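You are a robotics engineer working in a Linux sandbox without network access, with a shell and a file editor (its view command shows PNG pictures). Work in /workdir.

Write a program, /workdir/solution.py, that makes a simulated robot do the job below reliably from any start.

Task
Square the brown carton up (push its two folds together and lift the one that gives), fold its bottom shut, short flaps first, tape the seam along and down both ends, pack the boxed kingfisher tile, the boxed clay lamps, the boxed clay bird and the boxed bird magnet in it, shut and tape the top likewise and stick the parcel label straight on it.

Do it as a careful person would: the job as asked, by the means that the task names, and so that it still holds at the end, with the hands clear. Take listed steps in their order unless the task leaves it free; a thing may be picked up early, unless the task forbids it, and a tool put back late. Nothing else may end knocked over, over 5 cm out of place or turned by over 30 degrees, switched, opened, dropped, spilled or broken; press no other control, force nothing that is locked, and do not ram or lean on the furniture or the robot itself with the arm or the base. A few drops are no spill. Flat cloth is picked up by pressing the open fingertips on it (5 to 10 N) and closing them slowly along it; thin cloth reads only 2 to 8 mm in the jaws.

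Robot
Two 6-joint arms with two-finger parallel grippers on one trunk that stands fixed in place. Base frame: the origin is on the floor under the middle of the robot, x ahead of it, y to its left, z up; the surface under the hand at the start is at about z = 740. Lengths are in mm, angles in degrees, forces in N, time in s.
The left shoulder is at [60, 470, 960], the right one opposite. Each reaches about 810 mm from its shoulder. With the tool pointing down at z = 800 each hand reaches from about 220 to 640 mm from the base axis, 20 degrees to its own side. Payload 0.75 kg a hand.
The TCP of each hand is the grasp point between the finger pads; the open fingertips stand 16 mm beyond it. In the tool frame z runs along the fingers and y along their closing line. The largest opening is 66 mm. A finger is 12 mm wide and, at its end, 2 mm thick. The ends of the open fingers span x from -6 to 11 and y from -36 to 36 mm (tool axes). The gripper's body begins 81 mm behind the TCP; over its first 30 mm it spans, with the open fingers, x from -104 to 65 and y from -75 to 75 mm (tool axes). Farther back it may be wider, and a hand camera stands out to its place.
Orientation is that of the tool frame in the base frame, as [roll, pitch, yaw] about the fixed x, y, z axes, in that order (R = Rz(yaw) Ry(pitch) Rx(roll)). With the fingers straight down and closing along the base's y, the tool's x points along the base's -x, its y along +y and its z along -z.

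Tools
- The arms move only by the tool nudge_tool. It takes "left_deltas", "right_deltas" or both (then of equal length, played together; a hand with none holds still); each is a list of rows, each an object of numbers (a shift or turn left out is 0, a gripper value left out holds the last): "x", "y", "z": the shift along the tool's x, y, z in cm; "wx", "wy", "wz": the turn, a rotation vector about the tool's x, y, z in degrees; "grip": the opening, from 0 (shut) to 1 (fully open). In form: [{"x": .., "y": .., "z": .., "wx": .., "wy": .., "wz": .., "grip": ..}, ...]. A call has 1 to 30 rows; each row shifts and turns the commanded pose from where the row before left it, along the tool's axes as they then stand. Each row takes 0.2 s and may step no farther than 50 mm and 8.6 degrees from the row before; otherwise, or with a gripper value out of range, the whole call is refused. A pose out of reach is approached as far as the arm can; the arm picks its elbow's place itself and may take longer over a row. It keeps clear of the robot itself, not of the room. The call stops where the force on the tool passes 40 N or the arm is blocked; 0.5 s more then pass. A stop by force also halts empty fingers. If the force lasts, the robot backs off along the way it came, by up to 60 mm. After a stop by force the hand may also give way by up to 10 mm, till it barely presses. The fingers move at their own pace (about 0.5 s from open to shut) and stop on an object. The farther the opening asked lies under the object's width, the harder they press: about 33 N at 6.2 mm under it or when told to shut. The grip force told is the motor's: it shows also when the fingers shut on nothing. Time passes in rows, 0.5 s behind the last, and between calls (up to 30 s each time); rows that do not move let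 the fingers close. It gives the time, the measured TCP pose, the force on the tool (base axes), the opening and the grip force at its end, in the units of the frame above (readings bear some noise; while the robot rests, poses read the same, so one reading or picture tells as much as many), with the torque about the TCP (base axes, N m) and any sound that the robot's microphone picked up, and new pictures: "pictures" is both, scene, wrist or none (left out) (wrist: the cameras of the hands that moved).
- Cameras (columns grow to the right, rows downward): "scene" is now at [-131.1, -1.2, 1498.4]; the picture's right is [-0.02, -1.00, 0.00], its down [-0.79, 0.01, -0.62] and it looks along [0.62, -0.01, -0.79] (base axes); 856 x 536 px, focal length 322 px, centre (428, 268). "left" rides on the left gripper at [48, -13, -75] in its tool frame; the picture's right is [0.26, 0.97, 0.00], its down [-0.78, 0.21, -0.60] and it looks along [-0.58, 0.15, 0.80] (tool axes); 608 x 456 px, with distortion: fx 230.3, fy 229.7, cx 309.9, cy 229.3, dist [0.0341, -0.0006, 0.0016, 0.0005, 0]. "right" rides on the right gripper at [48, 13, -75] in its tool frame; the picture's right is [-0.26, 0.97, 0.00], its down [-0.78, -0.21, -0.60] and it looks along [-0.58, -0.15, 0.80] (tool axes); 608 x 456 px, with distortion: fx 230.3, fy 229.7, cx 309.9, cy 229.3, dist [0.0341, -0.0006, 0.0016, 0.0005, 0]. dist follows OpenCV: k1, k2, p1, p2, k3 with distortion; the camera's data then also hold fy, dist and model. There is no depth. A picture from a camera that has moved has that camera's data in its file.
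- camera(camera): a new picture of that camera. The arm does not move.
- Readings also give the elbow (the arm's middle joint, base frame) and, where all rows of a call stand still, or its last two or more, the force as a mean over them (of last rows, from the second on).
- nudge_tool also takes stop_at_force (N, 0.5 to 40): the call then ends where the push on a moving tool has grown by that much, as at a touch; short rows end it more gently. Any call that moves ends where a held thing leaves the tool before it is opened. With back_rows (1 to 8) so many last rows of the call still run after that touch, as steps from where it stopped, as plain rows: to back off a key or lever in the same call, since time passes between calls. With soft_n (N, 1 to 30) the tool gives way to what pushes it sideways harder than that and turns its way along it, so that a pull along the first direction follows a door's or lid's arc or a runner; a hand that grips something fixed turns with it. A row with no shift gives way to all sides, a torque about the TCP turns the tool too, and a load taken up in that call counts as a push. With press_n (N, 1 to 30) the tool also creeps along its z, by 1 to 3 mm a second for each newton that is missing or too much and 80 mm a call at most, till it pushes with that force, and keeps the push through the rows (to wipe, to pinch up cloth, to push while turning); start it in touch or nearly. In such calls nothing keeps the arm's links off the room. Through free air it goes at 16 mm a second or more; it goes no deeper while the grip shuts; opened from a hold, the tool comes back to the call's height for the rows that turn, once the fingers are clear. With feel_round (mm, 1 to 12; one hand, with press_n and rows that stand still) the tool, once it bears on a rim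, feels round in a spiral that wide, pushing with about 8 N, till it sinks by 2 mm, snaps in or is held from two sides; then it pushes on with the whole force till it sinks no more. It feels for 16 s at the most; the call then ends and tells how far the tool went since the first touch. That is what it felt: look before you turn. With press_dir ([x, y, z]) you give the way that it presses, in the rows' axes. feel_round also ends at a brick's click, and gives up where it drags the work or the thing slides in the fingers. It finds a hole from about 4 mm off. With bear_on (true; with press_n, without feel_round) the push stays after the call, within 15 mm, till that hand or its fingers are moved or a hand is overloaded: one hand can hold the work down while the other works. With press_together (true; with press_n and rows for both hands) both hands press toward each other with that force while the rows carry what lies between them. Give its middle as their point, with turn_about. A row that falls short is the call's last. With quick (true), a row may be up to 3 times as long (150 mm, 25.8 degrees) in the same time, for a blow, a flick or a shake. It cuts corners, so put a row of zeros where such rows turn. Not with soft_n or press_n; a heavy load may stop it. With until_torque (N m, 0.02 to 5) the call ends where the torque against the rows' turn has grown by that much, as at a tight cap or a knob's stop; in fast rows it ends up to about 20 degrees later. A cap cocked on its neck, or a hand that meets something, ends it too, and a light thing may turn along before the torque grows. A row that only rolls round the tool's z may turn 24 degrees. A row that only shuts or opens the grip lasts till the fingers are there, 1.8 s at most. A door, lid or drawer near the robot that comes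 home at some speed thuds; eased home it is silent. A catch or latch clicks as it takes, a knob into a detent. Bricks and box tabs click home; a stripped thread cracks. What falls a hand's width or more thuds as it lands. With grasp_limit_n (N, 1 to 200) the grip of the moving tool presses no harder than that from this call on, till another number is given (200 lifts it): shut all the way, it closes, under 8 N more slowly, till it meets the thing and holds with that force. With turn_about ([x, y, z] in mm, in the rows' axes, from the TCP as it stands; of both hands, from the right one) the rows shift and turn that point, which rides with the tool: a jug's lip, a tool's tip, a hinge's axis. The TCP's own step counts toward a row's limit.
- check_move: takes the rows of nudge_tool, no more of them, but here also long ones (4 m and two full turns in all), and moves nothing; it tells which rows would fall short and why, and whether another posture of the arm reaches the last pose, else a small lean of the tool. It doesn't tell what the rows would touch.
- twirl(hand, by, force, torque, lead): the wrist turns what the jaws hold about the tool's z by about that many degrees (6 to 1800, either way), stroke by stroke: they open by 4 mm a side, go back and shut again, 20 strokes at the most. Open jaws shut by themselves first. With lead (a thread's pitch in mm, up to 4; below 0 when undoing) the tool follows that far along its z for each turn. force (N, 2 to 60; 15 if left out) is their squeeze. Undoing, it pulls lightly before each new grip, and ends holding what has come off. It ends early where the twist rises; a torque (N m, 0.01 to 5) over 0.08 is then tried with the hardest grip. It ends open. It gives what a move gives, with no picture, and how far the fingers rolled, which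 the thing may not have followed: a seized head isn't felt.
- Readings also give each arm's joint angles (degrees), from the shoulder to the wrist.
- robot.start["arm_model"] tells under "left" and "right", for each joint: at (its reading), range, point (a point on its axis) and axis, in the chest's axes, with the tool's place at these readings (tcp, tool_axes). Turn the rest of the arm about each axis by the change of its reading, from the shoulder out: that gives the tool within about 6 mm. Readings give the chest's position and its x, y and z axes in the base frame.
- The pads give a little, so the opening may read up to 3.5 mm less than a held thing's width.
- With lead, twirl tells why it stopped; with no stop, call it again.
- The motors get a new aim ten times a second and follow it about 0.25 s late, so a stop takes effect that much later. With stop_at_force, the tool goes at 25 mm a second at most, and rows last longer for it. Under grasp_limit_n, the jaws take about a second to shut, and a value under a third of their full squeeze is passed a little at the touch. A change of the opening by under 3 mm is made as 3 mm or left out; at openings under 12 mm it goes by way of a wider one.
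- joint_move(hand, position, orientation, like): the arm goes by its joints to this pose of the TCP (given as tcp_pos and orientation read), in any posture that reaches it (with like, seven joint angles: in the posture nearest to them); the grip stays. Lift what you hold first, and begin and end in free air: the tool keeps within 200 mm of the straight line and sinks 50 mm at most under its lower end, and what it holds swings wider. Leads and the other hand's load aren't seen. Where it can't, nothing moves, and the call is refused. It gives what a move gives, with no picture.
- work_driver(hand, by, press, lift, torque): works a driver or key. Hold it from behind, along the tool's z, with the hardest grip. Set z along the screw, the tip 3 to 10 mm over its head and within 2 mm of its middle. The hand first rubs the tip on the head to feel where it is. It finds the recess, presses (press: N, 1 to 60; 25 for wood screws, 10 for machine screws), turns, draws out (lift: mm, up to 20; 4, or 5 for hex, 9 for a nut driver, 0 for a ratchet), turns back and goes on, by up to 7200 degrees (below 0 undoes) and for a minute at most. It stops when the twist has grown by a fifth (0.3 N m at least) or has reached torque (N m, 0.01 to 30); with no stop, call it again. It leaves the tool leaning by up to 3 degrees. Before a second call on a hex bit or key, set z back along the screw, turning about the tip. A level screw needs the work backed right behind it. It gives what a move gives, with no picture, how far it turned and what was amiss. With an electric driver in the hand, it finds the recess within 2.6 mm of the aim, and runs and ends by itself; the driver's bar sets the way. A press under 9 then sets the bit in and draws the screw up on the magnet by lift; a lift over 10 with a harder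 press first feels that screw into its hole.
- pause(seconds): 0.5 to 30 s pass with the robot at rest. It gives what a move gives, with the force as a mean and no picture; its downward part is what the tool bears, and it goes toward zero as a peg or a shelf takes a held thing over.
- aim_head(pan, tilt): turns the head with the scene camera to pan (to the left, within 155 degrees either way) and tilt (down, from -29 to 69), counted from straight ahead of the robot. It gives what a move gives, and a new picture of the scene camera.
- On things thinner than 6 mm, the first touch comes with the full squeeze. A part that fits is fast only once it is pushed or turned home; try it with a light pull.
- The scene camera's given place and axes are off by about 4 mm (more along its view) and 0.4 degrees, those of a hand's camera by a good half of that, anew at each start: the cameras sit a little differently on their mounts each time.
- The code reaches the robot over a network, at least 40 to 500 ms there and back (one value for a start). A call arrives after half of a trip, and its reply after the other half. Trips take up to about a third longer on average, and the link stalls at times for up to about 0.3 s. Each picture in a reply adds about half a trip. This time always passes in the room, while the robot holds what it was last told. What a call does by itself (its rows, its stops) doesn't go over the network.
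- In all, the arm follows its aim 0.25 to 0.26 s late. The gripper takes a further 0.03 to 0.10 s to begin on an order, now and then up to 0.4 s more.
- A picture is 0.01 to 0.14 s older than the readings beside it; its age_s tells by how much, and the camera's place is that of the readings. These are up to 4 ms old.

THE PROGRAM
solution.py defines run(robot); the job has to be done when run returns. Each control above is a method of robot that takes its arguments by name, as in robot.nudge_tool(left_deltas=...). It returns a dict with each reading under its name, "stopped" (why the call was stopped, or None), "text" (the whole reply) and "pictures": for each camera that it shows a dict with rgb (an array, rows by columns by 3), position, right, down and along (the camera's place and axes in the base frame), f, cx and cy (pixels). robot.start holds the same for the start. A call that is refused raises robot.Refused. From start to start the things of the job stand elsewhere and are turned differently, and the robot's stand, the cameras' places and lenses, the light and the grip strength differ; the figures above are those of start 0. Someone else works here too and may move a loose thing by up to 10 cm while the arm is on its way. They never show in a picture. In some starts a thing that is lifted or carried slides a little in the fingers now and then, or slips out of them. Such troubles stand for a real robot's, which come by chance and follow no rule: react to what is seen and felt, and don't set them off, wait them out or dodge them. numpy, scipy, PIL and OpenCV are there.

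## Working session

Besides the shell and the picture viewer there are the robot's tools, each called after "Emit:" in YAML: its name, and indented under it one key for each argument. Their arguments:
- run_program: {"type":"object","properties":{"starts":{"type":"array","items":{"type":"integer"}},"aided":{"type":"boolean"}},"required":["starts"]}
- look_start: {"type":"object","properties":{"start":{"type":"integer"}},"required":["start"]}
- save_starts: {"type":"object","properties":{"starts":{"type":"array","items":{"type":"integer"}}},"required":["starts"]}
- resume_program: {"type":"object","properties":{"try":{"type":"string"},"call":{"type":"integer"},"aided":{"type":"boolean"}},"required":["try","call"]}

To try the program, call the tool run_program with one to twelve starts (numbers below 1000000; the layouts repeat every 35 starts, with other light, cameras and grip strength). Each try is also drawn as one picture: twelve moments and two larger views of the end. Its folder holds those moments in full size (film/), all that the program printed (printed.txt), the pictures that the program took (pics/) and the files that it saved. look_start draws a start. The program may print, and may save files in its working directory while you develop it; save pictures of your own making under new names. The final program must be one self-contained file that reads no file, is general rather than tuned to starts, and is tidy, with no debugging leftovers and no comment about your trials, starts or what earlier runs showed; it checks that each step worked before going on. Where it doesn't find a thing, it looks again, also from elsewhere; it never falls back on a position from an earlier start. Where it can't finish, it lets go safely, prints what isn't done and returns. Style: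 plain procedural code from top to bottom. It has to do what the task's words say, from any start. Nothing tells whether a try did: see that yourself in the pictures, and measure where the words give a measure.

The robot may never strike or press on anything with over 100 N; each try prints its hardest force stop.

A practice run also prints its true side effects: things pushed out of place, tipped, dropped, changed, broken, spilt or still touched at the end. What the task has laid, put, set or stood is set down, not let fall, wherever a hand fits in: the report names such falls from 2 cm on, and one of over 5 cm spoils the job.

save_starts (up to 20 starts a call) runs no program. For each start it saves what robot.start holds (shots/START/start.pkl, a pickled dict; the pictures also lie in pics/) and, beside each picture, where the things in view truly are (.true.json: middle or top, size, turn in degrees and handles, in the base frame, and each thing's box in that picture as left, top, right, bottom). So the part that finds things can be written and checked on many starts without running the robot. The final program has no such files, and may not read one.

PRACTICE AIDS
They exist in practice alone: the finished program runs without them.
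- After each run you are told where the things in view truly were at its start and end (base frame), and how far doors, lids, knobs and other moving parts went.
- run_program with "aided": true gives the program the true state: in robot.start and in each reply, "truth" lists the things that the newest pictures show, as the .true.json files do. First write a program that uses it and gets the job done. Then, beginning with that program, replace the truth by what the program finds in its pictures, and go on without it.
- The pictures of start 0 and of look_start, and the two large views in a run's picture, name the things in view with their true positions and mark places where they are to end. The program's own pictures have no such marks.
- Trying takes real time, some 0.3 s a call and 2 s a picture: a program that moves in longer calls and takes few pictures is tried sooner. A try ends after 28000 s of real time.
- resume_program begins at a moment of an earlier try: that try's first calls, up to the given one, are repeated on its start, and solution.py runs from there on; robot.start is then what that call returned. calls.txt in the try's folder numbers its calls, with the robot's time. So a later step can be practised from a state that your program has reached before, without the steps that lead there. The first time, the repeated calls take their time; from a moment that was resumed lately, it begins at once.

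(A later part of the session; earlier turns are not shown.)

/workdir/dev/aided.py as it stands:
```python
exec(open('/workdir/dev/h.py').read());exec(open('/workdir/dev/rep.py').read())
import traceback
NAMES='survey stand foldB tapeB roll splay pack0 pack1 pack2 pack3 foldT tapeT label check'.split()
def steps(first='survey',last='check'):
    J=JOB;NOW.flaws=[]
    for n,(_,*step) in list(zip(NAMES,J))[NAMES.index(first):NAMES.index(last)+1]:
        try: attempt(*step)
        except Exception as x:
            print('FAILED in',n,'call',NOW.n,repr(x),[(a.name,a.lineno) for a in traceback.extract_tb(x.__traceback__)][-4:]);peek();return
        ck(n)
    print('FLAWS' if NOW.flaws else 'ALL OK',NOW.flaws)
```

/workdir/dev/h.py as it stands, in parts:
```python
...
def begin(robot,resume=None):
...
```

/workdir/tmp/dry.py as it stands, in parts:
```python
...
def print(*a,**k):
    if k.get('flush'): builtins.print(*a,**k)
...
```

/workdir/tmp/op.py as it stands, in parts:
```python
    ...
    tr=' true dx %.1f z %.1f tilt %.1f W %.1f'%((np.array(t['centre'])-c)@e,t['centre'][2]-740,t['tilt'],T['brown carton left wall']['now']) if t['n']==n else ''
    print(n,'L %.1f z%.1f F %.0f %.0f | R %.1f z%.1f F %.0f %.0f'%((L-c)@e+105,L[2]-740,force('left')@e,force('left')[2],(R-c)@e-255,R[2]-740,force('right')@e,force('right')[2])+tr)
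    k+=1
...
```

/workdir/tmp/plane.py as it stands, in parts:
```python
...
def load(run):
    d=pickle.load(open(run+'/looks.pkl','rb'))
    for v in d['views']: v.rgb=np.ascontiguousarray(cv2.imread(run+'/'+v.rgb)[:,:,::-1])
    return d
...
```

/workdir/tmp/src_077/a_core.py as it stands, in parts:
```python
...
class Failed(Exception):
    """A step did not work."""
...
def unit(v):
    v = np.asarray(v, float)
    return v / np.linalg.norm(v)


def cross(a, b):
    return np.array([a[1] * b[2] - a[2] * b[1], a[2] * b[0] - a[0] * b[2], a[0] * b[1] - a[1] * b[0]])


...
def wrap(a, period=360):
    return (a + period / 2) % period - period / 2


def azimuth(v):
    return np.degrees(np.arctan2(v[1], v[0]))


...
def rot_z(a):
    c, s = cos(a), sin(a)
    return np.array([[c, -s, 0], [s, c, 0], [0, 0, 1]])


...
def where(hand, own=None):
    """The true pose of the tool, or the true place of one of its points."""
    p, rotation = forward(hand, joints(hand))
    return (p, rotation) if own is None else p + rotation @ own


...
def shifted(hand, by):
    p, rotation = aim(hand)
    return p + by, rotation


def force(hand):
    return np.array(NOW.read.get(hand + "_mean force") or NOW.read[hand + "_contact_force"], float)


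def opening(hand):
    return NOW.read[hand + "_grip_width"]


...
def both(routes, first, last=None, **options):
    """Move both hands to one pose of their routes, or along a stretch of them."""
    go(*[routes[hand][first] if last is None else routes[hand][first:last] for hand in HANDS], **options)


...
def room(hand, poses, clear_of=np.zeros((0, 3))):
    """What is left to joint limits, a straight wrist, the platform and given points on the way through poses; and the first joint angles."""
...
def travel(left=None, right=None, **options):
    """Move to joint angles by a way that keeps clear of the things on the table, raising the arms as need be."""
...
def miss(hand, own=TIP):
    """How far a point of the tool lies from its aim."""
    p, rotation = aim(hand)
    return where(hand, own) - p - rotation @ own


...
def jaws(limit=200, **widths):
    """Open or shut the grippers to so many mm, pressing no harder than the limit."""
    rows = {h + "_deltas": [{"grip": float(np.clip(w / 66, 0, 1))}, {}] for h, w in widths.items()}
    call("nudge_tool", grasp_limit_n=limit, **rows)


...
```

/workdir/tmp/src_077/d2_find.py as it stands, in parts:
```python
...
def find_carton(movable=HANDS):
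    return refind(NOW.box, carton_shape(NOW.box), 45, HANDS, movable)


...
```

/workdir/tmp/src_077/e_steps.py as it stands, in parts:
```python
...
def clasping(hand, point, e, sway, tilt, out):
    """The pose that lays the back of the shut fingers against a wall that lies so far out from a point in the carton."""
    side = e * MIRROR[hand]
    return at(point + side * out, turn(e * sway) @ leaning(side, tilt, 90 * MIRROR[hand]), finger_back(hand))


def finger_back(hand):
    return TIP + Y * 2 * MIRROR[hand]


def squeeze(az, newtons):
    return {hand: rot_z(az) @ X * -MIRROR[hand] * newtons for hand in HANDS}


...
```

```bash
cd /workdir; awk '$1>=560 && $1<=640' runs/077_start75/log.txt | cut -c1-150; cat dev/pic.py
```

```text
563 find_carton upright sh90 w 0.68 (0.49) at [362   9] -92 moved [-1  3] 1 carton err [-2.1  0.9] 1.1 tilt 90
563    flaps [84.  85.5 49.5 45. ] bT=46 fB=90 fT=50 lB=90 lT=87 lW=89 rB=90 rT=87
563 == CK foldT t 1000.0
570 find_carton upright sh90 w 0.63 (0.45) at [363   9] -93 moved [0 0] -1 carton err [-1.1  0.4] 0.4 tilt 90
579 find_carton upright sh90 w 0.60 (0.42) at [329   8] -49 moved [-56   9] -13 carton err [-2.3  1.2] 0.4 tilt 90
586 find_carton upright sh90 w 0.63 (0.43) at [329   8] -49 moved [0 0] -1 carton err [-2.3  1.2] -0.3 tilt 90
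599 find_carton upright sh90 w 0.70 (0.49) at [364   4] -50 moved [-22   4] -14 carton err [-1.7  1.3] -0.0 tilt 90
603 find_carton upright sh90 w 0.63 (0.43) at [364   4] -50 moved [0 0] 0 carton err [-1.7  1.3] -0.0 tilt 90
612 find_carton upright sh90 w 0.57 (0.40) at [331   7] -49 moved [-54   7] -13 carton err [-0.5 -0.4] 1.3 tilt 90
616 find_carton upright sh90 w 0.59 (0.39) at [331   7] -49 moved [0 0] -1 carton err [-1.  -0.4] 0.6 tilt 90
625 find_carton upright sh90 w 0.57 (0.40) at [331   8] -49 moved [-55   8] -13 carton err [-1.7  0.6] 0.4 tilt 90
629 find_carton upright sh90 w 0.61 (0.41) at [331   8] -49 moved [0 0] -0 carton err [-1.7  0.6] -0.0 tilt 90
638 find_carton upright sh90 w 0.58 (0.40) at [331   7] -48 moved [-54   7] -13 carton err [-1.1  0.7] 0.7 tilt 90
638 MISHAP the carton could not be moved
# usage: pic.py run n:cam[:crop] ...   -> tmp/a.png (dumped views nearest to call n)
import sys,glob,cv2,numpy as np
run=sys.argv[1];ims=[]
for a in sys.argv[2:]:
    if ':' not in a: run=a;continue
    n,cam,*c=a.split(':');F=glob.glob('/workdir/runs/%s/v*_%s.png'%(run,{'s':'scene','l':'left','r':'right'}[cam]))
    f=min(F,key=lambda f:abs(int(f.split('/v')[-1].split('_')[0])-int(n)));im=cv2.imread(f)
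    if cam=='s':
        x0,y0,w=map(int,c[0].split(',')) if c else (210,100,440);im=im[y0:y0+w*3//4,x0:x0+w]
    im=cv2.resize(im,(440,330),interpolation=cv2.INTER_AREA if im.shape[1]>440 else cv2.INTER_CUBIC);cv2.putText(im,f.split('/')[-1][1:4],(4,18),0,.6,(255,0,255),2);ims.append(im)
k=min(3,len(ims));ims+=[0*ims[0]]*(-len(ims)%k)
cv2.imwrite('/workdir/tmp/a.png',np.vstack([np.hstack(ims[i:i+k]) for i in range(0,len(ims),k)]))
```

```bash
cd /workdir; ls runs/077_start87/pics | awk -F_ '$1>=262 && $1<=280' | grep png; ls runs/077_start87/v2[6-8]*; python3 - <<'E'
import pickle
exec(open('/workdir/dev/h.py').read())
for run,a,b in (('077_start87',266,277),('077_start94',440,452),('077_start75',570,581)):
    f=open('/workdir/runs/%s/states.pkl'%run,'rb');S={}
    try:
      while True: n,d,A=pickle.load(f);S[n]=d,A
    except EOFError: pass
    np.set_printoptions(precision=0)
    for n in range(a,b+1):
        if n in S:
            NOW.__dict__.update(S[n][0]);ARM.update(S[n][1]);c=NOW.T['brown carton']
            print(n,*[ '%s %s miss %s F %s'%(h[0],where(h,finger_back(h)),miss(h),force(h)) for h in HANDS],'C',c['n'],np.array(c['centre']),round(c['yaw']),round(c['tilt']))
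E
```

```text
280_scene.png
runs/077_start87/v261_0_scene.png
runs/077_start87/v261_1_left.png
runs/077_start87/v261_2_right.png
runs/077_start87/v266_0_scene.png
runs/077_start87/v266_1_left.png
runs/077_start87/v266_2_right.png
runs/077_start87/v287_0_scene.png
runs/077_start87/v287_1_left.png
runs/077_start87/v287_2_right.png
266 l [259.  84. 935.] miss [-3. -0. -2.] F [-0.  1.  1.] r [510. -90. 938.] miss [ 0. -0.  2.] F [ 1. -0.  2.] C 266 [341. -63. 866.] -34 90
267 l [259.  85. 935.] miss [-2. -0. -2.] F [-1.  2.  1.] r [511. -88. 936.] miss [-0. -1. -1.] F [-6. -3. -2.] C 267 [341. -63. 866.] -34 90
268 l [284.  67. 876.] miss [-2.  0. -1.] F [-2.  3.  0.] r [485. -70. 874.] miss [-0. -1. -2.] F [ 1. -0.  2.] C 268 [341. -63. 866.] -34 90
269 l [293.  58. 878.] miss [-4. -1.  1.] F [-14.  13.   4.] r [474. -62. 873.] miss [ 1. -1. -4.] F [16. -4.  0.] C 269 [341. -65. 867.] -34 90
270 l [357. 157. 878.] miss [-2.  1.  1.] F [-1. 11.  8.] r [360. -59. 876.] miss [-0. -1. -1.] F [  2. -12.   3.] C 270 [285.  52. 868.] -90 90
271 l [358. 169. 878.] miss [-2. -1.  1.] F [ 3. -3. -1.] r [359. -73. 875.] miss [-1. -0. -2.] F [ 2.  4. -2.] C 271 [289.  62. 867.] -88 90
272 l [358. 200. 935.] miss [-2. -1. -2.] F [ 0. -0. -4.] r [ 360. -104.  934.] miss [ 0. -1. -2.] F [ 3.  4. -1.] C 272 [291.  99. 891.] -87 89
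273 l [358. 200. 935.] miss [-2. -1. -2.] F [ 1. -1. -3.] r [ 360. -104.  934.] miss [ 0. -1. -2.] F [ 2.  3. -2.] C 273 [291.  99. 891.] -87 89
274 l [358. 200. 935.] miss [-2. -1. -2.] F [ 1. -1. -3.] r [ 360. -104.  934.] miss [ 0. -1. -2.] F [ 2.  3. -2.] C 274 [291.  99. 891.] -87 89
275 l [358. 200. 935.] miss [-2. -1. -2.] F [ 1. -1. -3.] r [ 360. -104.  934.] miss [ 0. -1. -2.] F [ 2.  3. -2.] C 275 [291.  99. 891.] -87 89
276 l [ 328.  335. 1080.] miss [-0. -1. -0.] F [ 1. -0. -2.] r [ 331. -238. 1078.] miss [ 1.  0. -2.] F [ 1.  1. -2.] C 276 [270. 131. 872.] -89 80
277 l [ 328.  335. 1080.] miss [-0. -1. -0.] F [ 0. -1. -1.] r [ 331. -238. 1078.] miss [ 1.  0. -2.] F [ 1.  0. -1.] C 277 [270. 131. 872.] -89 80
440 l [262.  85. 935.] miss [-1.  1. -2.] F [-1.  4. -0.] r [516. -81. 936.] miss [-1. -0. -1.] F [-7. -5. -0.] C 440 [343. -60. 866.] -33 90
441 l [264.  85. 936.] miss [-1. -0. -1.] F [-1.  4. -0.] r [518. -80. 936.] miss [-1.  1. -1.] F [-8. -5. -1.] C 441 [343. -60. 866.] -33 90
442 l [290.  69. 875.] miss [-1.  1. -2.] F [-2.  4.  1.] r [492. -65. 877.] miss [-1. -0.  0.] F [1. 1. 2.] C 442 [343. -60. 866.] -33 90
443 l [300.  60. 877.] miss [-3.  0.  1.] F [-14.  14.   4.] r [482. -58. 875.] miss [ 1. -1. -2.] F [18. -4. -1.] C 443 [343. -62. 867.] -32 90
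444 l [359. 204. 877.] miss [-1.  1.  1.] F [-1. 12.  9.] r [361. -12. 877.] miss [ 1. -2.  1.] F [  2. -12.   4.] C 444 [278.  98. 868.] -89 90
445 l [360. 216. 877.] miss [ 0. -2.  0.] F [ 4. -3. -0.] r [360. -24. 875.] miss [-0.  1. -2.] F [ 3.  5. -2.] C 445 [283. 107. 871.] -88 90
446 l [360. 249. 934.] miss [-0.  0. -3.] F [-0. -1. -4.] r [360. -57. 933.] miss [-0. -2. -4.] F [ 2.  4. -1.] C 446 [282. 149. 891.] -88 90
447 l [360. 249. 934.] miss [-0.  0. -3.] F [ 0.  0. -4.] r [360. -57. 933.] miss [-0. -2. -4.] F [ 2.  3. -1.] C 447 [282. 149. 891.] -88 90
448 l [360. 249. 934.] miss [-0.  0. -3.] F [ 0.  0. -4.] r [360. -57. 933.] miss [-0. -2. -4.] F [ 2.  3. -1.] C 448 [282. 149. 891.] -88 90
449 l [360. 249. 934.] miss [-0.  0. -3.] F [ 0.  0. -4.] r [360. -57. 933.] miss [-0. -2. -4.] F [ 2.  3. -1.] C 449 [282. 149. 891.] -88 90
450 l [ 329.  387. 1076.] miss [ 1. -0. -1.] F [ 0. -0. -2.] r [ 331. -191. 1080.] miss [ 0. -1. -1.] F [4. 2. 1.] C 450 [284. 154. 886.] -87 90
451 l [ 329.  387. 1076.] miss [ 1. -0. -1.] F [ 1.  0. -4.] r [ 331. -191. 1080.] miss [ 0. -1. -1.] F [3. 2. 1.] C 451 [284. 154. 886.] -87 90
452 l [ 329.  387. 1076.] miss [ 1. -0. -1.] F [ 1.  0. -4.] r [ 331. -191. 1080.] miss [ 0. -1. -1.] F [3. 2. 1.] C 452 [284. 154. 886.] -87 90
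570 l [367. 161. 863.] miss [-1. -0.  1.] F [ 1. -1.  2.] r [ 358. -142.  862.] miss [ 1.  0. -1.] F [-0. -1.  1.] C 570 [441.   5. 792.] -93 90
571 l [371. 160. 863.] miss [ 1. -1.  0.] F [-6.  3. -0.] r [ 356. -142.  861.] miss [ 0. -0. -2.] F [ 1. -1.  1.] C 571 [441.   5. 792.] -93 90
572 l [369. 128. 803.] miss [ 0. -2.  0.] F [-4.  2.  1.] r [ 356. -113.  801.] miss [-1. -2. -1.] F [-2. -3.  2.] C 572 [441.   5. 792.] -93 90
573 l [369. 114. 805.] miss [ 1. -2.  2.] F [-7. 18.  7.] r [ 359. -100.  803.] miss [ 1. -2.  0.] F [ -5. -19.   7.] C 573 [444.   4. 792.] -93 90
574 l [302.  60. 805.] miss [ 3. -2.  2.] F [-3.  5. -0.] r [474. -67. 802.] miss [ 2. -4. -0.] F [ 2. -9.  2.] C 574 [435.  60. 792.] -36 90
575 l [292.  68. 805.] miss [ 5. -3.  2.] F [ 4. -4. -1.] r [485. -72. 801.] miss [-0. -1. -1.] F [-5. -2.  2.] C 575 [425.  67. 792.] -36 90
576 l [263.  87. 860.] miss [ 0. -2. -2.] F [ 3. -2. -4.] r [509. -89. 862.] miss [-0. -0. -1.] F [-0.  0. -2.] C 576 [390.  58. 792.] -49 90
577 l [263.  87. 860.] miss [ 0. -2. -2.] F [ 3. -2. -3.] r [509. -89. 862.] miss [-0. -0. -1.] F [ 0.  1. -2.] C 577 [390.  58. 792.] -49 90
578 l [263.  87. 860.] miss [ 0. -2. -2.] F [ 3. -2. -3.] r [509. -89. 862.] miss [-0. -0. -1.] F [ 0.  1. -2.] C 578 [390.  58. 792.] -49 90
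579 l [263.  87. 860.] miss [ 0. -2. -2.] F [ 3. -2. -3.] r [509. -89. 862.] miss [-0. -0. -1.] F [ 0.  1. -2.] C 579 [390.  58. 792.] -49 90
580 l [254.  97. 903.] miss [ 1. -2. -1.] F [ 2. -3. -2.] r [ 627. -131. 1013.] miss [-0.  0. -2.] F [ 5.  2. -2.] C 580 [390.  58. 792.] -49 90
581 l [254.  97. 903.] miss [ 1. -2. -1.] F [ 2. -3. -2.] r [ 610. -183.  934.] miss [-1.  1. -2.] F [ 4.  3. -2.] C 581 [390.  58. 792.] -49 90
```

```bash
cd /workdir; python3 - <<'E'
import cv2,numpy as np
def crop(f,x,y,w): 
    im=cv2.imread(f);return cv2.resize(im[y:y+w*3//4,x:x+w],(520,390),interpolation=cv2.INTER_CUBIC)
a=[cv2.resize(cv2.imread('runs/077_start87/v266_1_left.png'),(520,390)),cv2.resize(cv2.imread('runs/077_start87/v287_1_left.png'),(520,390)),cv2.resize(cv2.imread('runs/077_start75/v570_1_left.png'),(520,390)),cv2.resize(cv2.imread('runs/077_start75/v579_1_left.png'),(520,390))]
cv2.imwrite('tmp/a.png',np.vstack([np.hstack(a[:2]),np.hstack(a[2:])]))
E
```

```text
(no output)
```

View /workdir/tmp/a.png

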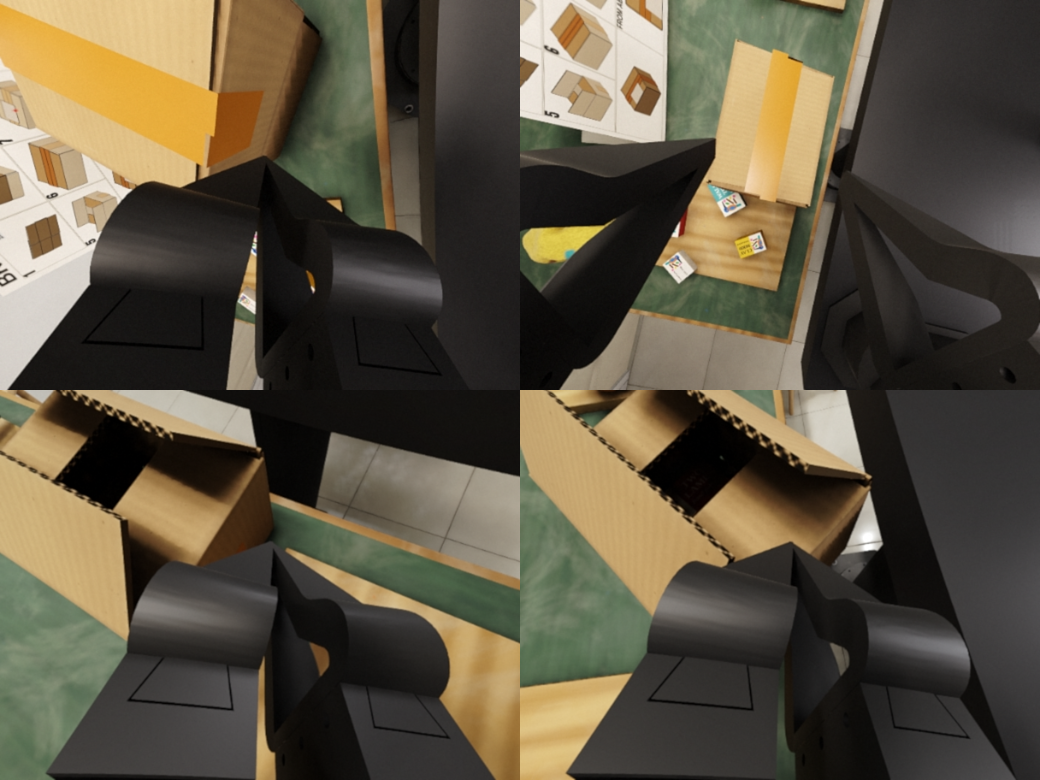

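```bash
cd /workdir; cat > tmp/stick.py <<'E'
import pickle,glob,sys
exec(open('/workdir/dev/h.py').read())
np.set_printoptions(precision=0)
for d in sorted(glob.glob('/workdir/runs/07[2347]_*')) if len(sys.argv)<2 else sorted(glob.glob('/workdir/runs/%s_*'%sys.argv[1])):
    try: f=open(d+'/states.pkl','rb')
    except: continue
    S={}
    try:
      while True: n,x,A=pickle.load(f);S[n]=x,A
    except EOFError: pass
    out=[]
    for n in sorted(S):
        x,A=S[n]
        if n+2 in S and n+1 in S and abs(np.linalg.norm(A['left'].push)-9)<.01 and abs(np.linalg.norm(A['right'].push)-9)<.01 and np.linalg.norm(S[n+1][1]['left'].push)<.01:
            c=[S[k][0]['T'].get('brown carton') for k in (n,n+1,n+2)]
            if not c[0] or c[2]['n']!=n+2: continue
            d1=np.linalg.norm(np.subtract(c[1]['centre'],c[0]['centre']));d2=np.linalg.norm(np.subtract(c[2]['centre'],c[0]['centre']))
            b=x['box'];out.append('%d%s%s:%.0f/%.0f'%(n,b.stance[0],'T'*getattr(b,'taped',0),d1,d2))
    print(d[-11:],*out)
E
python3 tmp/stick.py
```

```text
072_start10
072_start12 123b:2/2 212b:1/1 229b:1/1 243o:0/0 257u:1/1 415u:5/5 456u:3/3 548u:5/5
072_start13
072_start26
072_start30 91b:14/61 108b:14/73 151b:4/4 248b:1/1 265b:1/1 280o:25/25
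/072_start4 146b:3/3 235b:4/4 252b:0/0 266o:0/0 448u:1/1 541u:1/1
073_start39 149b:4/4 241b:0/0 270b:2/2 363b:2/2 380b:0/0 394o:1/1 570u:1/1
073_start45 314b:3/3
073_start47 121b:3/3
073_start48 135b:1/1 227b:1/1 244b:0/0 258o:0/0 271u:3/3 465u:1/1 558u:0/0
073_start61 130b:1/1
073_start65 124b:4/4 213b:13/59 234b:11/43 249b:14/54 276b:16/61 293b:2/2 380b:4/4 409b:1/1
074_start70 146b:13/57 163b:4/4 259bT:3/3 288b:1/1 383bT:2/2 412b:1/1 508bT:3/3 537b:10/55 636bT:2/2
074_start72 143b:14/61 160b:3/3
074_start75 120b:3/3 216bT:2/2 245b:1/1 341bT:2/2 370b:1/1 465bT:3/3 494b:1/1 588bT:2/2
074_start80 144b:4/4
074_start82 121b:3/3 216bT:1/1 233bT:0/0 247o:0/0 260u:4/4 496u:1/1 598uT:0/0
074_start87 146b:2/2 240bT:3/3 257bT:0/0 271o:0/0 284u:1/1 460u:1/1 559uT:1/1 592u:1/1 691uT:0/0 724u:0/0 825uT:1/1 858u:1/1 958uT:1/1
074_start89 103b:23/35 125b:22/33
074_start91 119b:15/57 136b:4/4 232bT:3/3 249bT:0/0 263o:4/4 276u:13/51 289u:1/1 459u:0/0 557uT:1/1
074_start94 318b:1/1 414bT:1/1 443b:1/1 539bT:2/2 568b:2/2 678bT:1/1 707b:2/2 803bT:1/1
074_start96 130b:1/1 225bT:3/3 254b:2/2 350bT:4/4 379b:2/2 474bT:3/3 503b:1/1 617bT:2/2
077_start70 141b:17/70 154b:4/4 260bT:12/54 277bT:13/47 299bT:20/71 320b:19/72 333b:4/4 348b:3/3 362b:3/3 470bT:3/3 502o:0/0 515u:1/1 686u:9/42 703u:2/2 812uT:1/1 838u:1/1 868u:2/2 976uT:1/1
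077_start72 145b:21/64 162b:4/4 265bT:2/2 282bT:0/0 297o:20/28 310u:12/21 323u:2/2 495u:3/3 601uT:2/2
077_start75 129b:3/3 249bT:3/3 270b:3/3 375bT:2/2 392bT:0/0 406o:0/0 574u:12/45 590u:13/53 607u:14/43 620u:13/41 633u:13/41 653u:15/42 666u:14/42 679u:13/42 692u:14/42 705u:16/42 725u:14/41 738u:15/42 751u:14/41 764u:12/40 777u:13/41 797u:13/40 810u:13/41 823u:16/41 836u:15/41 849u:13/40
077_start80 149b:23/62 166b:3/3 273bT:0/0 290bT:1/1 305o:20/20 318u:1/1 491u:3/3 666uT:1/1
077_start87 145b:12/57 162b:2/2 270bT:11/53
077_start89 203b:3/3 311bT:2/2 328bT:0/0 342o:0/0 512u:2/2 622uT:1/1
077_start94 179b:3/3 286bT:11/57 303bT:1/1 324b:2/2 444bT:11/56
077_start96 134b:0/0 266bT:5/5 283bT:1/1 297o:0/0 310u:0/0 480u:1/1 603uT:1/1
```

```bash
cd /workdir; cat > tmp/stick2.py <<'E'
import pickle,glob,sys
exec(open('/workdir/dev/h.py').read())
rows=[]
for d in sorted(glob.glob('/workdir/runs/07[23478]_*')) if len(sys.argv)<2 else sorted(glob.glob('/workdir/runs/%s_*'%sys.argv[1])):
    try: f=open(d+'/states.pkl','rb')
    except: continue
    S={}
    try:
      while True: n,x,A=pickle.load(f);S[n]=x,A
    except EOFError: pass
    for n in sorted(S):
        x,A=S[n]
        if n+2 in S and n+1 in S and abs(np.linalg.norm(A['left'].push)-9)<.01 and abs(np.linalg.norm(A['right'].push)-9)<.01 and np.linalg.norm(S[n+1][1]['left'].push)<.01:
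            c=[S[k][0]['T'].get('brown carton') for k in (n,n+1,n+2)]
            if not c[0] or c[2]['n']!=n+2: continue
            e=unit(A['left'].push);d1=np.subtract(c[1]['centre'],c[0]['centre'])@e
            k=n-1 if np.linalg.norm(S[n-1][1]['left'].push)>8 else n
            while np.linalg.norm(S[k-1][1]['left'].push)>8: k-=1
            NOW.__dict__.update(S[k][0]);ARM.update(S[k][1]);e0=unit(ARM['left'].push)
            F=[abs(force(h)@e0) for h in HANDS];g0=(where('right',finger_back('right'))-where('left',finger_back('left')))@e0
            t=[np.degrees(np.arcsin(abs(where(h)[1][:,2]@e0))) for h in HANDS]
            sw=[np.degrees(np.arcsin(where(h)[1][:,2]@cross(Z,e0))) for h in HANDS]
            ro=[np.degrees(np.arcsin(where(h)[1][:,0]@e0)) for h in HANDS]
            NOW.__dict__.update(x);ARM.update(A);g1=(where('right',finger_back('right'))-where('left',finger_back('left')))@e
            rows.append((abs(d1)>7,d[-10:].replace('_start','/'),n,x['box'].stance[0],'d %.0f'%d1,'tilt %.0f %.0f'%tuple(t),'sway %.0f %.0f'%tuple(sw),'ro %.0f %.0f'%tuple(ro),'F %.0f %.0f'%tuple(F),'gap %.1f %.1f'%(g0,g1),'az %.0f>%.0f'%(azimuth(e0),azimuth(e))))
seen=set()
for r in sorted(rows,key=lambda r:not r[0]):
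    key=(r[0],r[1],r[3],r[5][:7],r[-1][:6])
    if key not in seen: print(*r[1:]);seen.add(key)
E
python3 tmp/stick2.py | awk 'NR<=26 || NR%3==0'
```

```text
Traceback (most recent call last):
  File "/workdir/tmp/stick2.py", line 17, in <module>
    k=n-1 if np.linalg.norm(S[n-1][1]['left'].push)>8 else n
                            ~^^^^^
KeyError: 347
```

```bash
cd /workdir; sed -i 's/k=n-1 if np.linalg.norm(S\[n-1\]\[1\]\[.left.\].push)>8 else n/k=n/; s/while np.linalg.norm(S\[k-1\]\[1\]\[.left.\].push)>8: k-=1/for j in (1,2,3):\n                if n-j in S:\n                    if np.linalg.norm(S[n-j][1]["left"].push)<8: break\n                    k=n-j/' tmp/stick2.py; python3 tmp/stick2.py | awk 'NR<=22 || NR%3==0'
```

```text
72/30 91 b d -14 tilt 27 27 sway 1 1 ro 1 -1 F 16 19 gap 215.9 214.7 az -93>-90
72/30 108 b d -14 tilt 27 27 sway 0 0 ro 0 -0 F 16 18 gap 215.6 215.2 az -83>-90
73/65 213 b d -13 tilt 27 27 sway -0 27 ro -0 0 F 19 14 gap 214.4 214.6 az -48>-39
73/65 234 b d -11 tilt 27 27 sway -0 26 ro -0 1 F 20 14 gap 214.5 214.7 az -40>-39
73/65 249 b d -14 tilt 27 27 sway 13 39 ro -1 0 F 17 16 gap 214.4 214.4 az -26>-39
73/65 276 b d -15 tilt 27 27 sway 0 39 ro -0 0 F 19 14 gap 214.9 215.1 az -35>-39
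74/70 146 b d -13 tilt 27 27 sway 0 27 ro 0 0 F 20 19 gap 216.1 216.4 az -86>-33
74/70 537 b d -9 tilt 27 27 sway 0 27 ro 0 -0 F 17 19 gap 215.6 216.8 az -91>-33
74/72 143 b d -14 tilt 27 35 sway 0 24 ro -0 0 F 20 17 gap 216.3 216.2 az -80>-39
74/89 103 b d -20 tilt 42 42 sway 0 0 ro -0 -0 F 14 15 gap 218.4 218.7 az -91>-90
74/89 125 b d -20 tilt 42 42 sway 0 0 ro -0 -0 F 20 23 gap 218.0 218.4 az -94>-90
74/91 119 b d -14 tilt 27 35 sway 0 25 ro -0 -1 F 19 18 gap 217.0 216.8 az -84>-33
77/70 141 b d -17 tilt 27 22 sway 0 14 ro -0 -0 F 21 19 gap 216.8 217.6 az -85>-36
77/70 260 b d -11 tilt 27 22 sway 0 28 ro -0 -0 F 20 17 gap 217.4 216.1 az -32>-90
77/70 277 b d -13 tilt 27 27 sway 0 -0 ro 0 0 F 17 20 gap 216.2 216.1 az -89>-90
77/70 299 b d -19 tilt 27 27 sway 0 0 ro 0 -0 F 17 18 gap 216.7 216.2 az -84>-90
77/70 320 b d -18 tilt 27 27 sway 13 0 ro 0 0 F 16 21 gap 216.0 214.7 az -104>-135
77/70 686 u d 8 tilt 27 27 sway -39 39 ro -0 -0 F 18 19 gap 215.7 216.3 az -93>-36
77/72 145 b d -20 tilt 27 22 sway 0 28 ro 0 -0 F 17 19 gap 217.1 217.0 az -86>-30
77/72 297 o d -11 tilt 41 36 sway 31 39 ro 1 -0 F 18 23 gap 217.3 218.5 az -89>-90
77/72 310 u d -12 tilt 42 42 sway 0 -11 ro 0 0 F 16 24 gap 217.0 216.7 az -103>-90
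77/75 574 u d -12 tilt 27 26 sway -39 39 ro -0 -0 F 18 19 gap 214.1 213.9 az -93>-36
77/75 607 u d -14 tilt 27 27 sway -39 27 ro -1 -0 F 20 13 gap 213.7 213.9 az -50>-36
77/87 270 b d -10 tilt 27 22 sway -0 27 ro -0 -0 F 19 15 gap 217.0 215.9 az -35>-90
72/12 123 b d -2 tilt 27 27 sway 0 27 ro -0 0 F 22 20 gap 217.4 216.0 az -86>-33
72/12 243 o d 0 tilt 47 47 sway 31 23 ro 0 0 F 16 18 gap 219.6 217.9 az -91>-90
72/12 456 u d -2 tilt 27 34 sway -39 36 ro 0 -1 F 26 28 gap 231.6 228.1 az -88>-33
72/30 248 b d 1 tilt 27 27 sway -0 26 ro -0 0 F 19 16 gap 215.0 215.4 az -59>-90
072/4 146 b d -3 tilt 27 35 sway 0 24 ro -0 0 F 17 16 gap 215.6 215.5 az -84>-33
072/4 266 o d 0 tilt 48 42 sway 23 20 ro 0 0 F 15 14 gap 216.3 215.6 az -91>-90
73/39 149 b d -4 tilt 27 35 sway 0 24 ro -0 0 F 15 15 gap 214.7 213.4 az -83>-33
73/39 363 b d -1 tilt 27 27 sway -0 26 ro -0 -0 F 16 15 gap 213.4 215.3 az -33>-90
73/39 570 u d -1 tilt 27 27 sway -39 39 ro -0 -0 F 16 16 gap 215.3 213.4 az -86>-33
73/48 135 b d -1 tilt 27 35 sway 0 24 ro -0 0 F 18 18 gap 215.8 214.3 az -86>-33
73/48 258 o d 0 tilt 42 48 sway 31 23 ro 1 -0 F 17 17 gap 216.8 215.7 az -90>-90
73/48 558 u d 0 tilt 27 27 sway -39 39 ro -0 0 F 17 14 gap 213.4 216.4 az -33>-90
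73/65 293 b d -2 tilt 27 27 sway 0 26 ro -0 0 F 18 14 gap 215.3 215.4 az -57>-39
74/70 163 b d -3 tilt 27 26 sway -0 27 ro -0 -0 F 21 17 gap 217.1 217.5 az -37>-33
74/70 412 b d -1 tilt 27 27 sway 0 27 ro -0 -0 F 17 18 gap 216.1 217.5 az -91>-33
74/72 160 b d -3 tilt 27 27 sway -0 27 ro -0 0 F 20 18 gap 217.0 216.8 az -66>-39
74/75 245 b d -1 tilt 27 27 sway 0 27 ro -0 -0 F 19 18 gap 214.2 214.1 az -90>-33
74/80 144 b d -4 tilt 27 27 sway 0 27 ro 0 0 F 17 21 gap 217.3 216.9 az -93>-39
74/82 233 b d 0 tilt 41 48 sway 26 23 ro 1 -0 F 19 21 gap 220.1 217.8 az -91>-90
74/82 496 u d -1 tilt 27 34 sway -39 36 ro -0 -0 F 19 21 gap 218.7 213.4 az -89>-33
74/87 240 b d -1 tilt 27 27 sway -0 26 ro -0 0 F 18 16 gap 217.1 216.1 az -32>-90
74/87 284 u d -0 tilt 42 42 sway -0 -0 ro 0 0 F 15 16 gap 215.7 216.1 az -90>-90
74/87 592 u d -1 tilt 27 27 sway -39 39 ro -0 -0 F 16 18 gap 216.0 216.5 az -91>-33
74/91 136 b d -3 tilt 27 27 sway -0 27 ro -0 -0 F 21 17 gap 217.5 217.3 az -37>-33
74/91 263 o d -0 tilt 48 54 sway 31 27 ro -0 -0 F 14 14 gap 217.6 217.0 az -89>-90
74/91 459 u d 0 tilt 27 27 sway -39 39 ro -0 -0 F 18 19 gap 216.7 216.4 az -93>-33
74/94 414 b d 0 tilt 27 27 sway -0 26 ro 0 0 F 19 16 gap 217.1 216.6 az -33>-90
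74/94 707 b d -2 tilt 26 27 sway -0 27 ro 0 0 F 17 20 gap 216.8 217.5 az -91>-33
74/96 225 b d -1 tilt 27 27 sway -0 26 ro -0 0 F 17 15 gap 212.2 213.4 az -35>-90
74/96 379 b d -1 tilt 27 27 sway 0 27 ro 0 0 F 13 18 gap 213.0 212.7 az -91>-36
77/70 333 b d 4 tilt 27 27 sway 26 -0 ro -0 0 F 17 18 gap 213.7 214.5 az -152>-135
77/70 470 b d 1 tilt 27 22 sway 0 28 ro -0 0 F 21 16 gap 217.6 216.3 az -35>-90
77/70 703 u d -2 tilt 27 27 sway -39 27 ro -0 -0 F 22 15 gap 216.6 217.3 az -50>-36
77/70 868 u d -1 tilt 22 22 sway -0 14 ro -0 0 F 16 22 gap 216.2 219.2 az -135>-36
77/72 265 b d 0 tilt 27 22 sway -13 28 ro -0 0 F 20 17 gap 216.6 217.3 az -28>-90
77/72 495 u d -3 tilt 22 22 sway 0 28 ro -0 1 F 23 27 gap 218.9 219.2 az -90>-30
77/75 249 b d -1 tilt 27 22 sway 0 27 ro -0 -0 F 18 15 gap 213.9 214.2 az -30>-90
77/75 392 b d 0 tilt 48 48 sway 28 23 ro 0 -0 F 16 17 gap 214.5 214.7 az -90>-90
77/80 273 b d 0 tilt 27 27 sway -0 27 ro -0 -0 F 18 17 gap 216.7 217.5 az -29>-90
77/80 318 u d -0 tilt 42 42 sway 0 -0 ro 0 0 F 18 23 gap 218.0 218.0 az -90>-90
77/87 162 b d -1 tilt 27 27 sway -0 27 ro -1 -0 F 20 16 gap 217.2 217.6 az -42>-36
77/89 328 b d 0 tilt 48 48 sway 23 23 ro 0 -0 F 19 21 gap 219.4 219.2 az -92>-90
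77/89 622 u d 1 tilt 27 27 sway -39 39 ro -0 -0 F 17 13 gap 215.1 219.1 az -36>-90
77/96 134 b d 0 tilt 27 22 sway 0 28 ro -0 -0 F 16 16 gap 213.3 213.3 az -85>-32
77/96 297 o d 0 tilt 42 48 sway 25 23 ro 0 -0 F 14 16 gap 214.0 214.5 az -89>-90
77/96 603 u d 1 tilt 22 22 sway 0 13 ro -0 0 F 20 15 gap 214.9 215.7 az -33>-90
```

```bash
cd /workdir
cat > solution.py <<'E'
exec(open('/workdir/dev/aided.py').read())
def true_box():
    t=NOW.T['brown carton'];c=np.array(t['centre'],float);m=rot_z(t['yaw']+90)@X
    c=min((c+s*m*WIDE for s in(1,-1)),key=lambda x:np.linalg.norm((x-NOW.box.middle)[:2]))
    return c,NOW.box.az+wrap(t['yaw']-NOW.box.az,180)
def trial(F,tilt,speed,goal):
    box=NOW.box;c,az=true_box();box.middle[:2]=c[:2]+OFF;box.az=az
    def stations():
        start,g=lid()[0]-Z*42,np.r_[375,20,lid()[0][2]-42]
        return [(start+(g-start)*s+Z*up,box.az+(goal-box.az)*s,0) for s,up in ((0,0),(0,20),(.5,20),(1,20),(1,0))]
    def route(hand):
        def pose(st,up=0,out=0): return clasping(hand,st[0]+Z*up,rot_z(st[1])@X,st[2],tilt,LONG+out)
        way=stations()
        return [pose(way[0],60,45),pose(way[0],0,14)]+[pose(s) for s in way]+[pose(way[-1],0,15),pose(way[-1],60,45)]
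    R={h:route(h) for h in HANDS}
    both(R,0,rest=0,grip={'left':0,'right':0});both(R,1)
    both(R,2,speed=speed,push=squeeze(box.az,F))
    f=[abs(force(h)@rot_z(box.az)@X) for h in HANDS]
    both(R,3,-3,speed=70,spin=22,push=squeeze(goal,F),rest=1);z=NOW.T['brown carton']['centre'][2]
    both(R,-3,speed=70,rest=2)
    c0,a0=true_box()
    both(R,-2,speed=60,push=squeeze(0,0));c1,_=true_box()
    if np.linalg.norm(c1-c0)>7:
        go(*[shifted(h,Z*60) for h in HANDS],speed=60)
    both(R,-1);c2,_=true_box()
    print('F%g t%d v%d read %.0f %.0f lift %.0f yawerr %.0f rel %.0f %.0f'%(F,tilt,speed,*f,z-866,a0-goal,np.linalg.norm(c1-c0),np.linalg.norm(c2-c0)))
def run(robot):
    global OFF
    begin(robot,('077_start70',132));find_carton()
    OFF=(NOW.box.middle-true_box()[0])[:2]
    for h in HANDS: ARM[h].push_at=finger_back(h)
    travel(*[room(h,[clasping(h,lid()[0]+Z*18,lid()[1],0,27,LONG+45)])[1] for h in HANDS],grip={'left':0,'right':0})
    k=0
    for rep in range(4):
        for v in ((9,27,40),(9,27,15),(6,27,40),(4,27,20),(9,22,40),(9,42,40),(5,42,20)):
            k+=1
            try: trial(*v,(-78,-96)[k%2])
            except Failed as x: print(v,x);return
E
```

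```text
(no output)
```

Emit:
resume_program:
  try: "runs/077_start70"
  call: 132
  aided: true

```text
start 70: the program ran to its end; ended at 563 s after 205 calls; force stops 0; side effects: none; picture: runs/078_start70/film.png
truly, at the start (base frame, mm): brown carton middle [466.0, 71.0, 742.0], turned -82.0 degrees; boxed kingfisher tile middle [572.0, 309.0, 765.0], turned 146.0 degrees; brown carton inside top [422.0, 64.0, 818.0], turned -82.0 degrees; boxed clay lamps middle [358.0, 320.0, 767.0], turned 78.0 degrees; boxed clay bird middle [467.0, 449.0, 770.0], turned 152.0 degrees; boxed bird magnet middle [559.0, 403.0, 763.0], turned 101.0 degrees; parcel label middle [482.0, -431.0, 827.0], turned -93.0 degrees; order ware board middle [487.0, 341.0, 746.0], turned -93.0 degrees; brown carton back bottom flap middle [399.0, -90.0, 751.0], turned to 0.0 degrees (shut 90.0, open 0.0); brown carton front bottom flap middle [378.0, 58.0, 742.0], turned to 0.0 degrees (shut 90.0, open 0.0); brown carton left bottom flap middle [378.0, 89.0, 748.0], turned to 0.0 degrees (shut 90.0, open 0.0); brown carton back wall middle [487.0, -78.0, 751.0], turned to 178.0 degrees (shut 90.0, open 0.0); brown carton left wall middle [462.0, 100.0, 748.0], turned to 2.0 degrees (shut 90.0, open 0.0); brown carton left top flap middle [546.0, 112.0, 748.0], turned to 0.0 degrees (shut 90.0, open 0.0); brown carton front top flap middle [554.0, 83.0, 742.0], turned to 0.0 degrees (shut 90.0, open 0.0); brown carton back top flap middle [575.0, -66.0, 751.0], turned to 0.0 degrees (shut 90.0, open 0.0)
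truly, at the end (base frame, mm): brown carton middle [306.0, 4.0, 866.0], turned -78.0 degrees; boxed kingfisher tile middle [572.0, 309.0, 765.0], turned 146.0 degrees; boxed clay lamps middle [358.0, 320.0, 767.0], turned 78.0 degrees; boxed clay bird middle [467.0, 449.0, 770.0], turned 152.0 degrees; boxed bird magnet middle [559.0, 403.0, 763.0], turned 101.0 degrees; parcel label middle [482.0, -431.0, 827.0], turned -93.0 degrees; brown carton left wall middle [358.0, 124.0, 866.0], turned to 89.9 degrees (shut 90.0, open 0.0); brown carton right wall middle [404.0, -84.0, 866.0], turned to 89.9 degrees (shut 90.0, open 0.0); brown carton right bottom flap middle [395.0, -47.0, 915.0], turned to 87.1 degrees (shut 90.0, open 0.0); brown carton left bottom flap middle [366.0, 87.0, 915.0], turned to 87.9 degrees (shut 90.0, open 0.0); brown carton front bottom flap middle [335.0, 10.0, 941.0], turned to 52.0 degrees (shut 90.0, open 0.0); brown carton back bottom flap middle [427.0, 30.0, 941.0], turned to 52.0 degrees (shut 90.0, open 0.0); brown carton right top flap middle [403.0, -84.0, 782.0], turned to 0.1 degrees (shut 90.0, open 0.0); brown carton back wall middle [456.0, 36.0, 866.0], turned to 90.1 degrees (shut 90.0, open 0.0); brown carton front top flap middle [305.0, 3.0, 778.0], turned to -0.8 degrees (shut 90.0, open 0.0); blue tape gun middle [481.0, -298.0, 781.0], turned -3.0 degrees
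truly, parts that move: brown carton back bottom flap turns from 90 (shut) to 0 (open) degrees: 0 at the start, -1.2 to 90.3 on the way, 52 at the end; brown carton front bottom flap turns from 90 (shut) to 0 (open) degrees: 0 at the start, 0 to 90.3 on the way, 52 at the end; brown carton left bottom flap turns from 90 (shut) to 0 (open) degrees: 0 at the start, 0 to 145.5 on the way, 87.9 at the end; brown carton back wall turns from 90 (shut) to 0 (open) degrees: 178 at the start, 45 to 178 on the way, 90.1 at the end; brown carton left wall turns from 90 (shut) to 0 (open) degrees: 2 at the start, 2 to 135 on the way, 89.9 at the end; brown carton left top flap turns from 90 (shut) to 0 (open) degrees: 0 at the start, -1.3 to 0 on the way, -1.3 at the end; brown carton front top flap turns from 90 (shut) to 0 (open) degrees: 0 at the start, -4.5 to 1.4 on the way, -0.8 at the end; brown carton back top flap turns from 90 (shut) to 0 (open) degrees: 0 at the start, 0 to 8.6 on the way, 0.8 at the end
F9 t27 v40 read 18 17 lift 18 yawerr -1 rel 10 57
F9 t27 v15 read 16 21 lift 17 yawerr 2 rel 13 57
F6 t27 v40 read 18 13 lift 18 yawerr 1 rel 11 57
F4 t27 v20 read 11 14 lift 17 yawerr 2 rel 13 56
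F9 t22 v40 read 25 21 lift 15 yawerr 2 rel 6 54
F9 t42 v40 read 18 20 lift 18 yawerr 2 rel 1 1
F5 t42 v20 read 16 12 lift 19 yawerr -1 rel 1 1
F9 t27 v40 read 16 19 lift 18 yawerr 1 rel 2 2
F9 t27 v15 read 22 17 lift 17 yawerr -1 rel 1 1
F6 t27 v40 read 13 15 lift 19 yawerr 1 rel 1 1
F4 t27 v20 read 14 11 lift 19 yawerr 0 rel 1 1
F9 t22 v40 read 19 23 lift 17 yawerr 0 rel 1 1
F9 t42 v40 read 21 17 lift 18 yawerr 0 rel 0 0
F5 t42 v20 read 14 16 lift 18 yawerr 1 rel 1 1
F9 t27 v40 read 21 16 lift 18 yawerr -1 rel 1 1
F9 t27 v15 read 18 21 lift 18 yawerr 1 rel 1 1
F6 t27 v40 read 15 13 lift 19 yawerr -1 rel 1 1
F4 t27 v20 read 11 14 lift 20 yawerr 0 rel 1 1
F9 t22 v40 read 23 19 lift 19 yawerr 0 rel 1 1
F9 t42 v40 read 19 22 lift 19 yawerr 0 rel 1 1
F5 t42 v20 read 15 13 lift 19 yawerr 0 rel 1 1
F9 t27 v40 read 16 19 lift 18 yawerr 1 rel 1 1
F9 t27 v15 read 23 18 lift 18 yawerr -1 rel 1 1
F6 t27 v40 read 13 17 lift 19 yawerr 1 rel 0 0
F4 t27 v20 read 13 10 lift 19 yawerr -1 rel 1 1
F9 t22 v40 read 20 22 lift 18 yawerr 1 rel 1 1
F9 t42 v40 read 22 17 lift 18 yawerr 0 rel 1 1
F5 t42 v20 read 13 14 lift 19 yawerr 0 rel 1 1
```

```bash
cd /workdir; cat > solution.py <<'E'
exec(open('/workdir/dev/aided.py').read())
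def true_box():
    t=NOW.T['brown carton'];c=np.array(t['centre'],float);m=rot_z(t['yaw']+90)@X
    c=min((c+s*m*WIDE for s in(1,-1)),key=lambda x:np.linalg.norm((x-NOW.box.middle)[:2]))
    return c,NOW.box.az+wrap(t['yaw']-NOW.box.az,180)
def trial(F,tilt,gap,goal,err):
    box=NOW.box;c,az=true_box();box.middle[:2]=c[:2]+OFF;box.az=az+err
    def stations():
        start,g=lid()[0]-Z*42,np.r_[375,20,lid()[0][2]-42]
        return [(start+(g-start)*s+Z*up,box.az+(goal-box.az)*s,0) for s,up in ((0,0),(0,20),(.5,20),(1,20),(1,0))]
    def pose(hand,st,up=0,out=0,t=tilt):
        p,R=clasping(hand,st[0]+Z*up,rot_z(st[1])@X,st[2],t,LONG+out);return p-R[:,1]*MIRROR[hand]*gap/2,R
    way=stations()
    R={h:[pose(h,way[0],60,45),pose(h,way[0],0,14)]+[pose(h,s) for s in way]+[pose(h,way[-1],0,15),pose(h,way[-1],60,45)] for h in HANDS}
    both(R,0,rest=0,grip={'left':gap,'right':gap});both(R,1)
    both(R,2,speed=40,push=squeeze(box.az,F));g=opening('left')
    both(R,3,-2,speed=70,spin=22,push=squeeze(goal,F),rest=3)
    c0,a0=true_box()
    both(R,-2,speed=60,push=squeeze(0,0));c1,_=true_box();s=''
    if np.linalg.norm(c1-c0)>7:
        s='SNAG %.0f'%((c1-c0)@rot_z(goal)@X)
        jaws(left=gap+8,right=gap+8);c2,_=true_box()
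        go(*[pose(h,way[-1],0,32) for h in HANDS],speed=40);c3,_=true_box();s+=' open %.0f then %.0f'%(np.linalg.norm(c2-c1),np.linalg.norm(c3-c2))
        if np.linalg.norm(c3-c2)>7:
            go(*[pose(h,way[-1],0,0) for h in HANDS],speed=40,push=squeeze(goal,5),grip={'left':gap,'right':gap})
            go(*[pose(h,way[-1],0,5,12) for h in HANDS],speed=40,push=squeeze(goal,5));c4,_=true_box()
            go(*[pose(h,way[-1],0,22,12) for h in HANDS],speed=40,push=squeeze(goal,0));c5,_=true_box();s+=' lever %.0f'%np.linalg.norm(c5-c4)
            if np.linalg.norm(c5-c4)>7: print(s);raise Failed('stuck')
    both(R,-1)
    print('F%g t%d gap%d>%.1f err%d'%(F,tilt,gap,g,err),s)
def run(robot):
    global OFF
    begin(robot,('077_start70',132));find_carton()
    OFF=(NOW.box.middle-true_box()[0])[:2]
    for h in HANDS: ARM[h].push_at=finger_back(h)
    travel(*[room(h,[clasping(h,lid()[0]+Z*18,lid()[1],0,27,LONG+45)])[1] for h in HANDS],grip={'left':0,'right':0})
    k=0
    for rep in range(4):
        for v in ((9,27,0),(14,27,0),(14,27,14),(14,42,0),(14,42,14)):
            k+=1
            try: trial(*v,(-78,-96)[k%2],(0,5,-5,3)[rep])
            except Failed as x: print(v,x);return
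E
```

```text
(no output)
```

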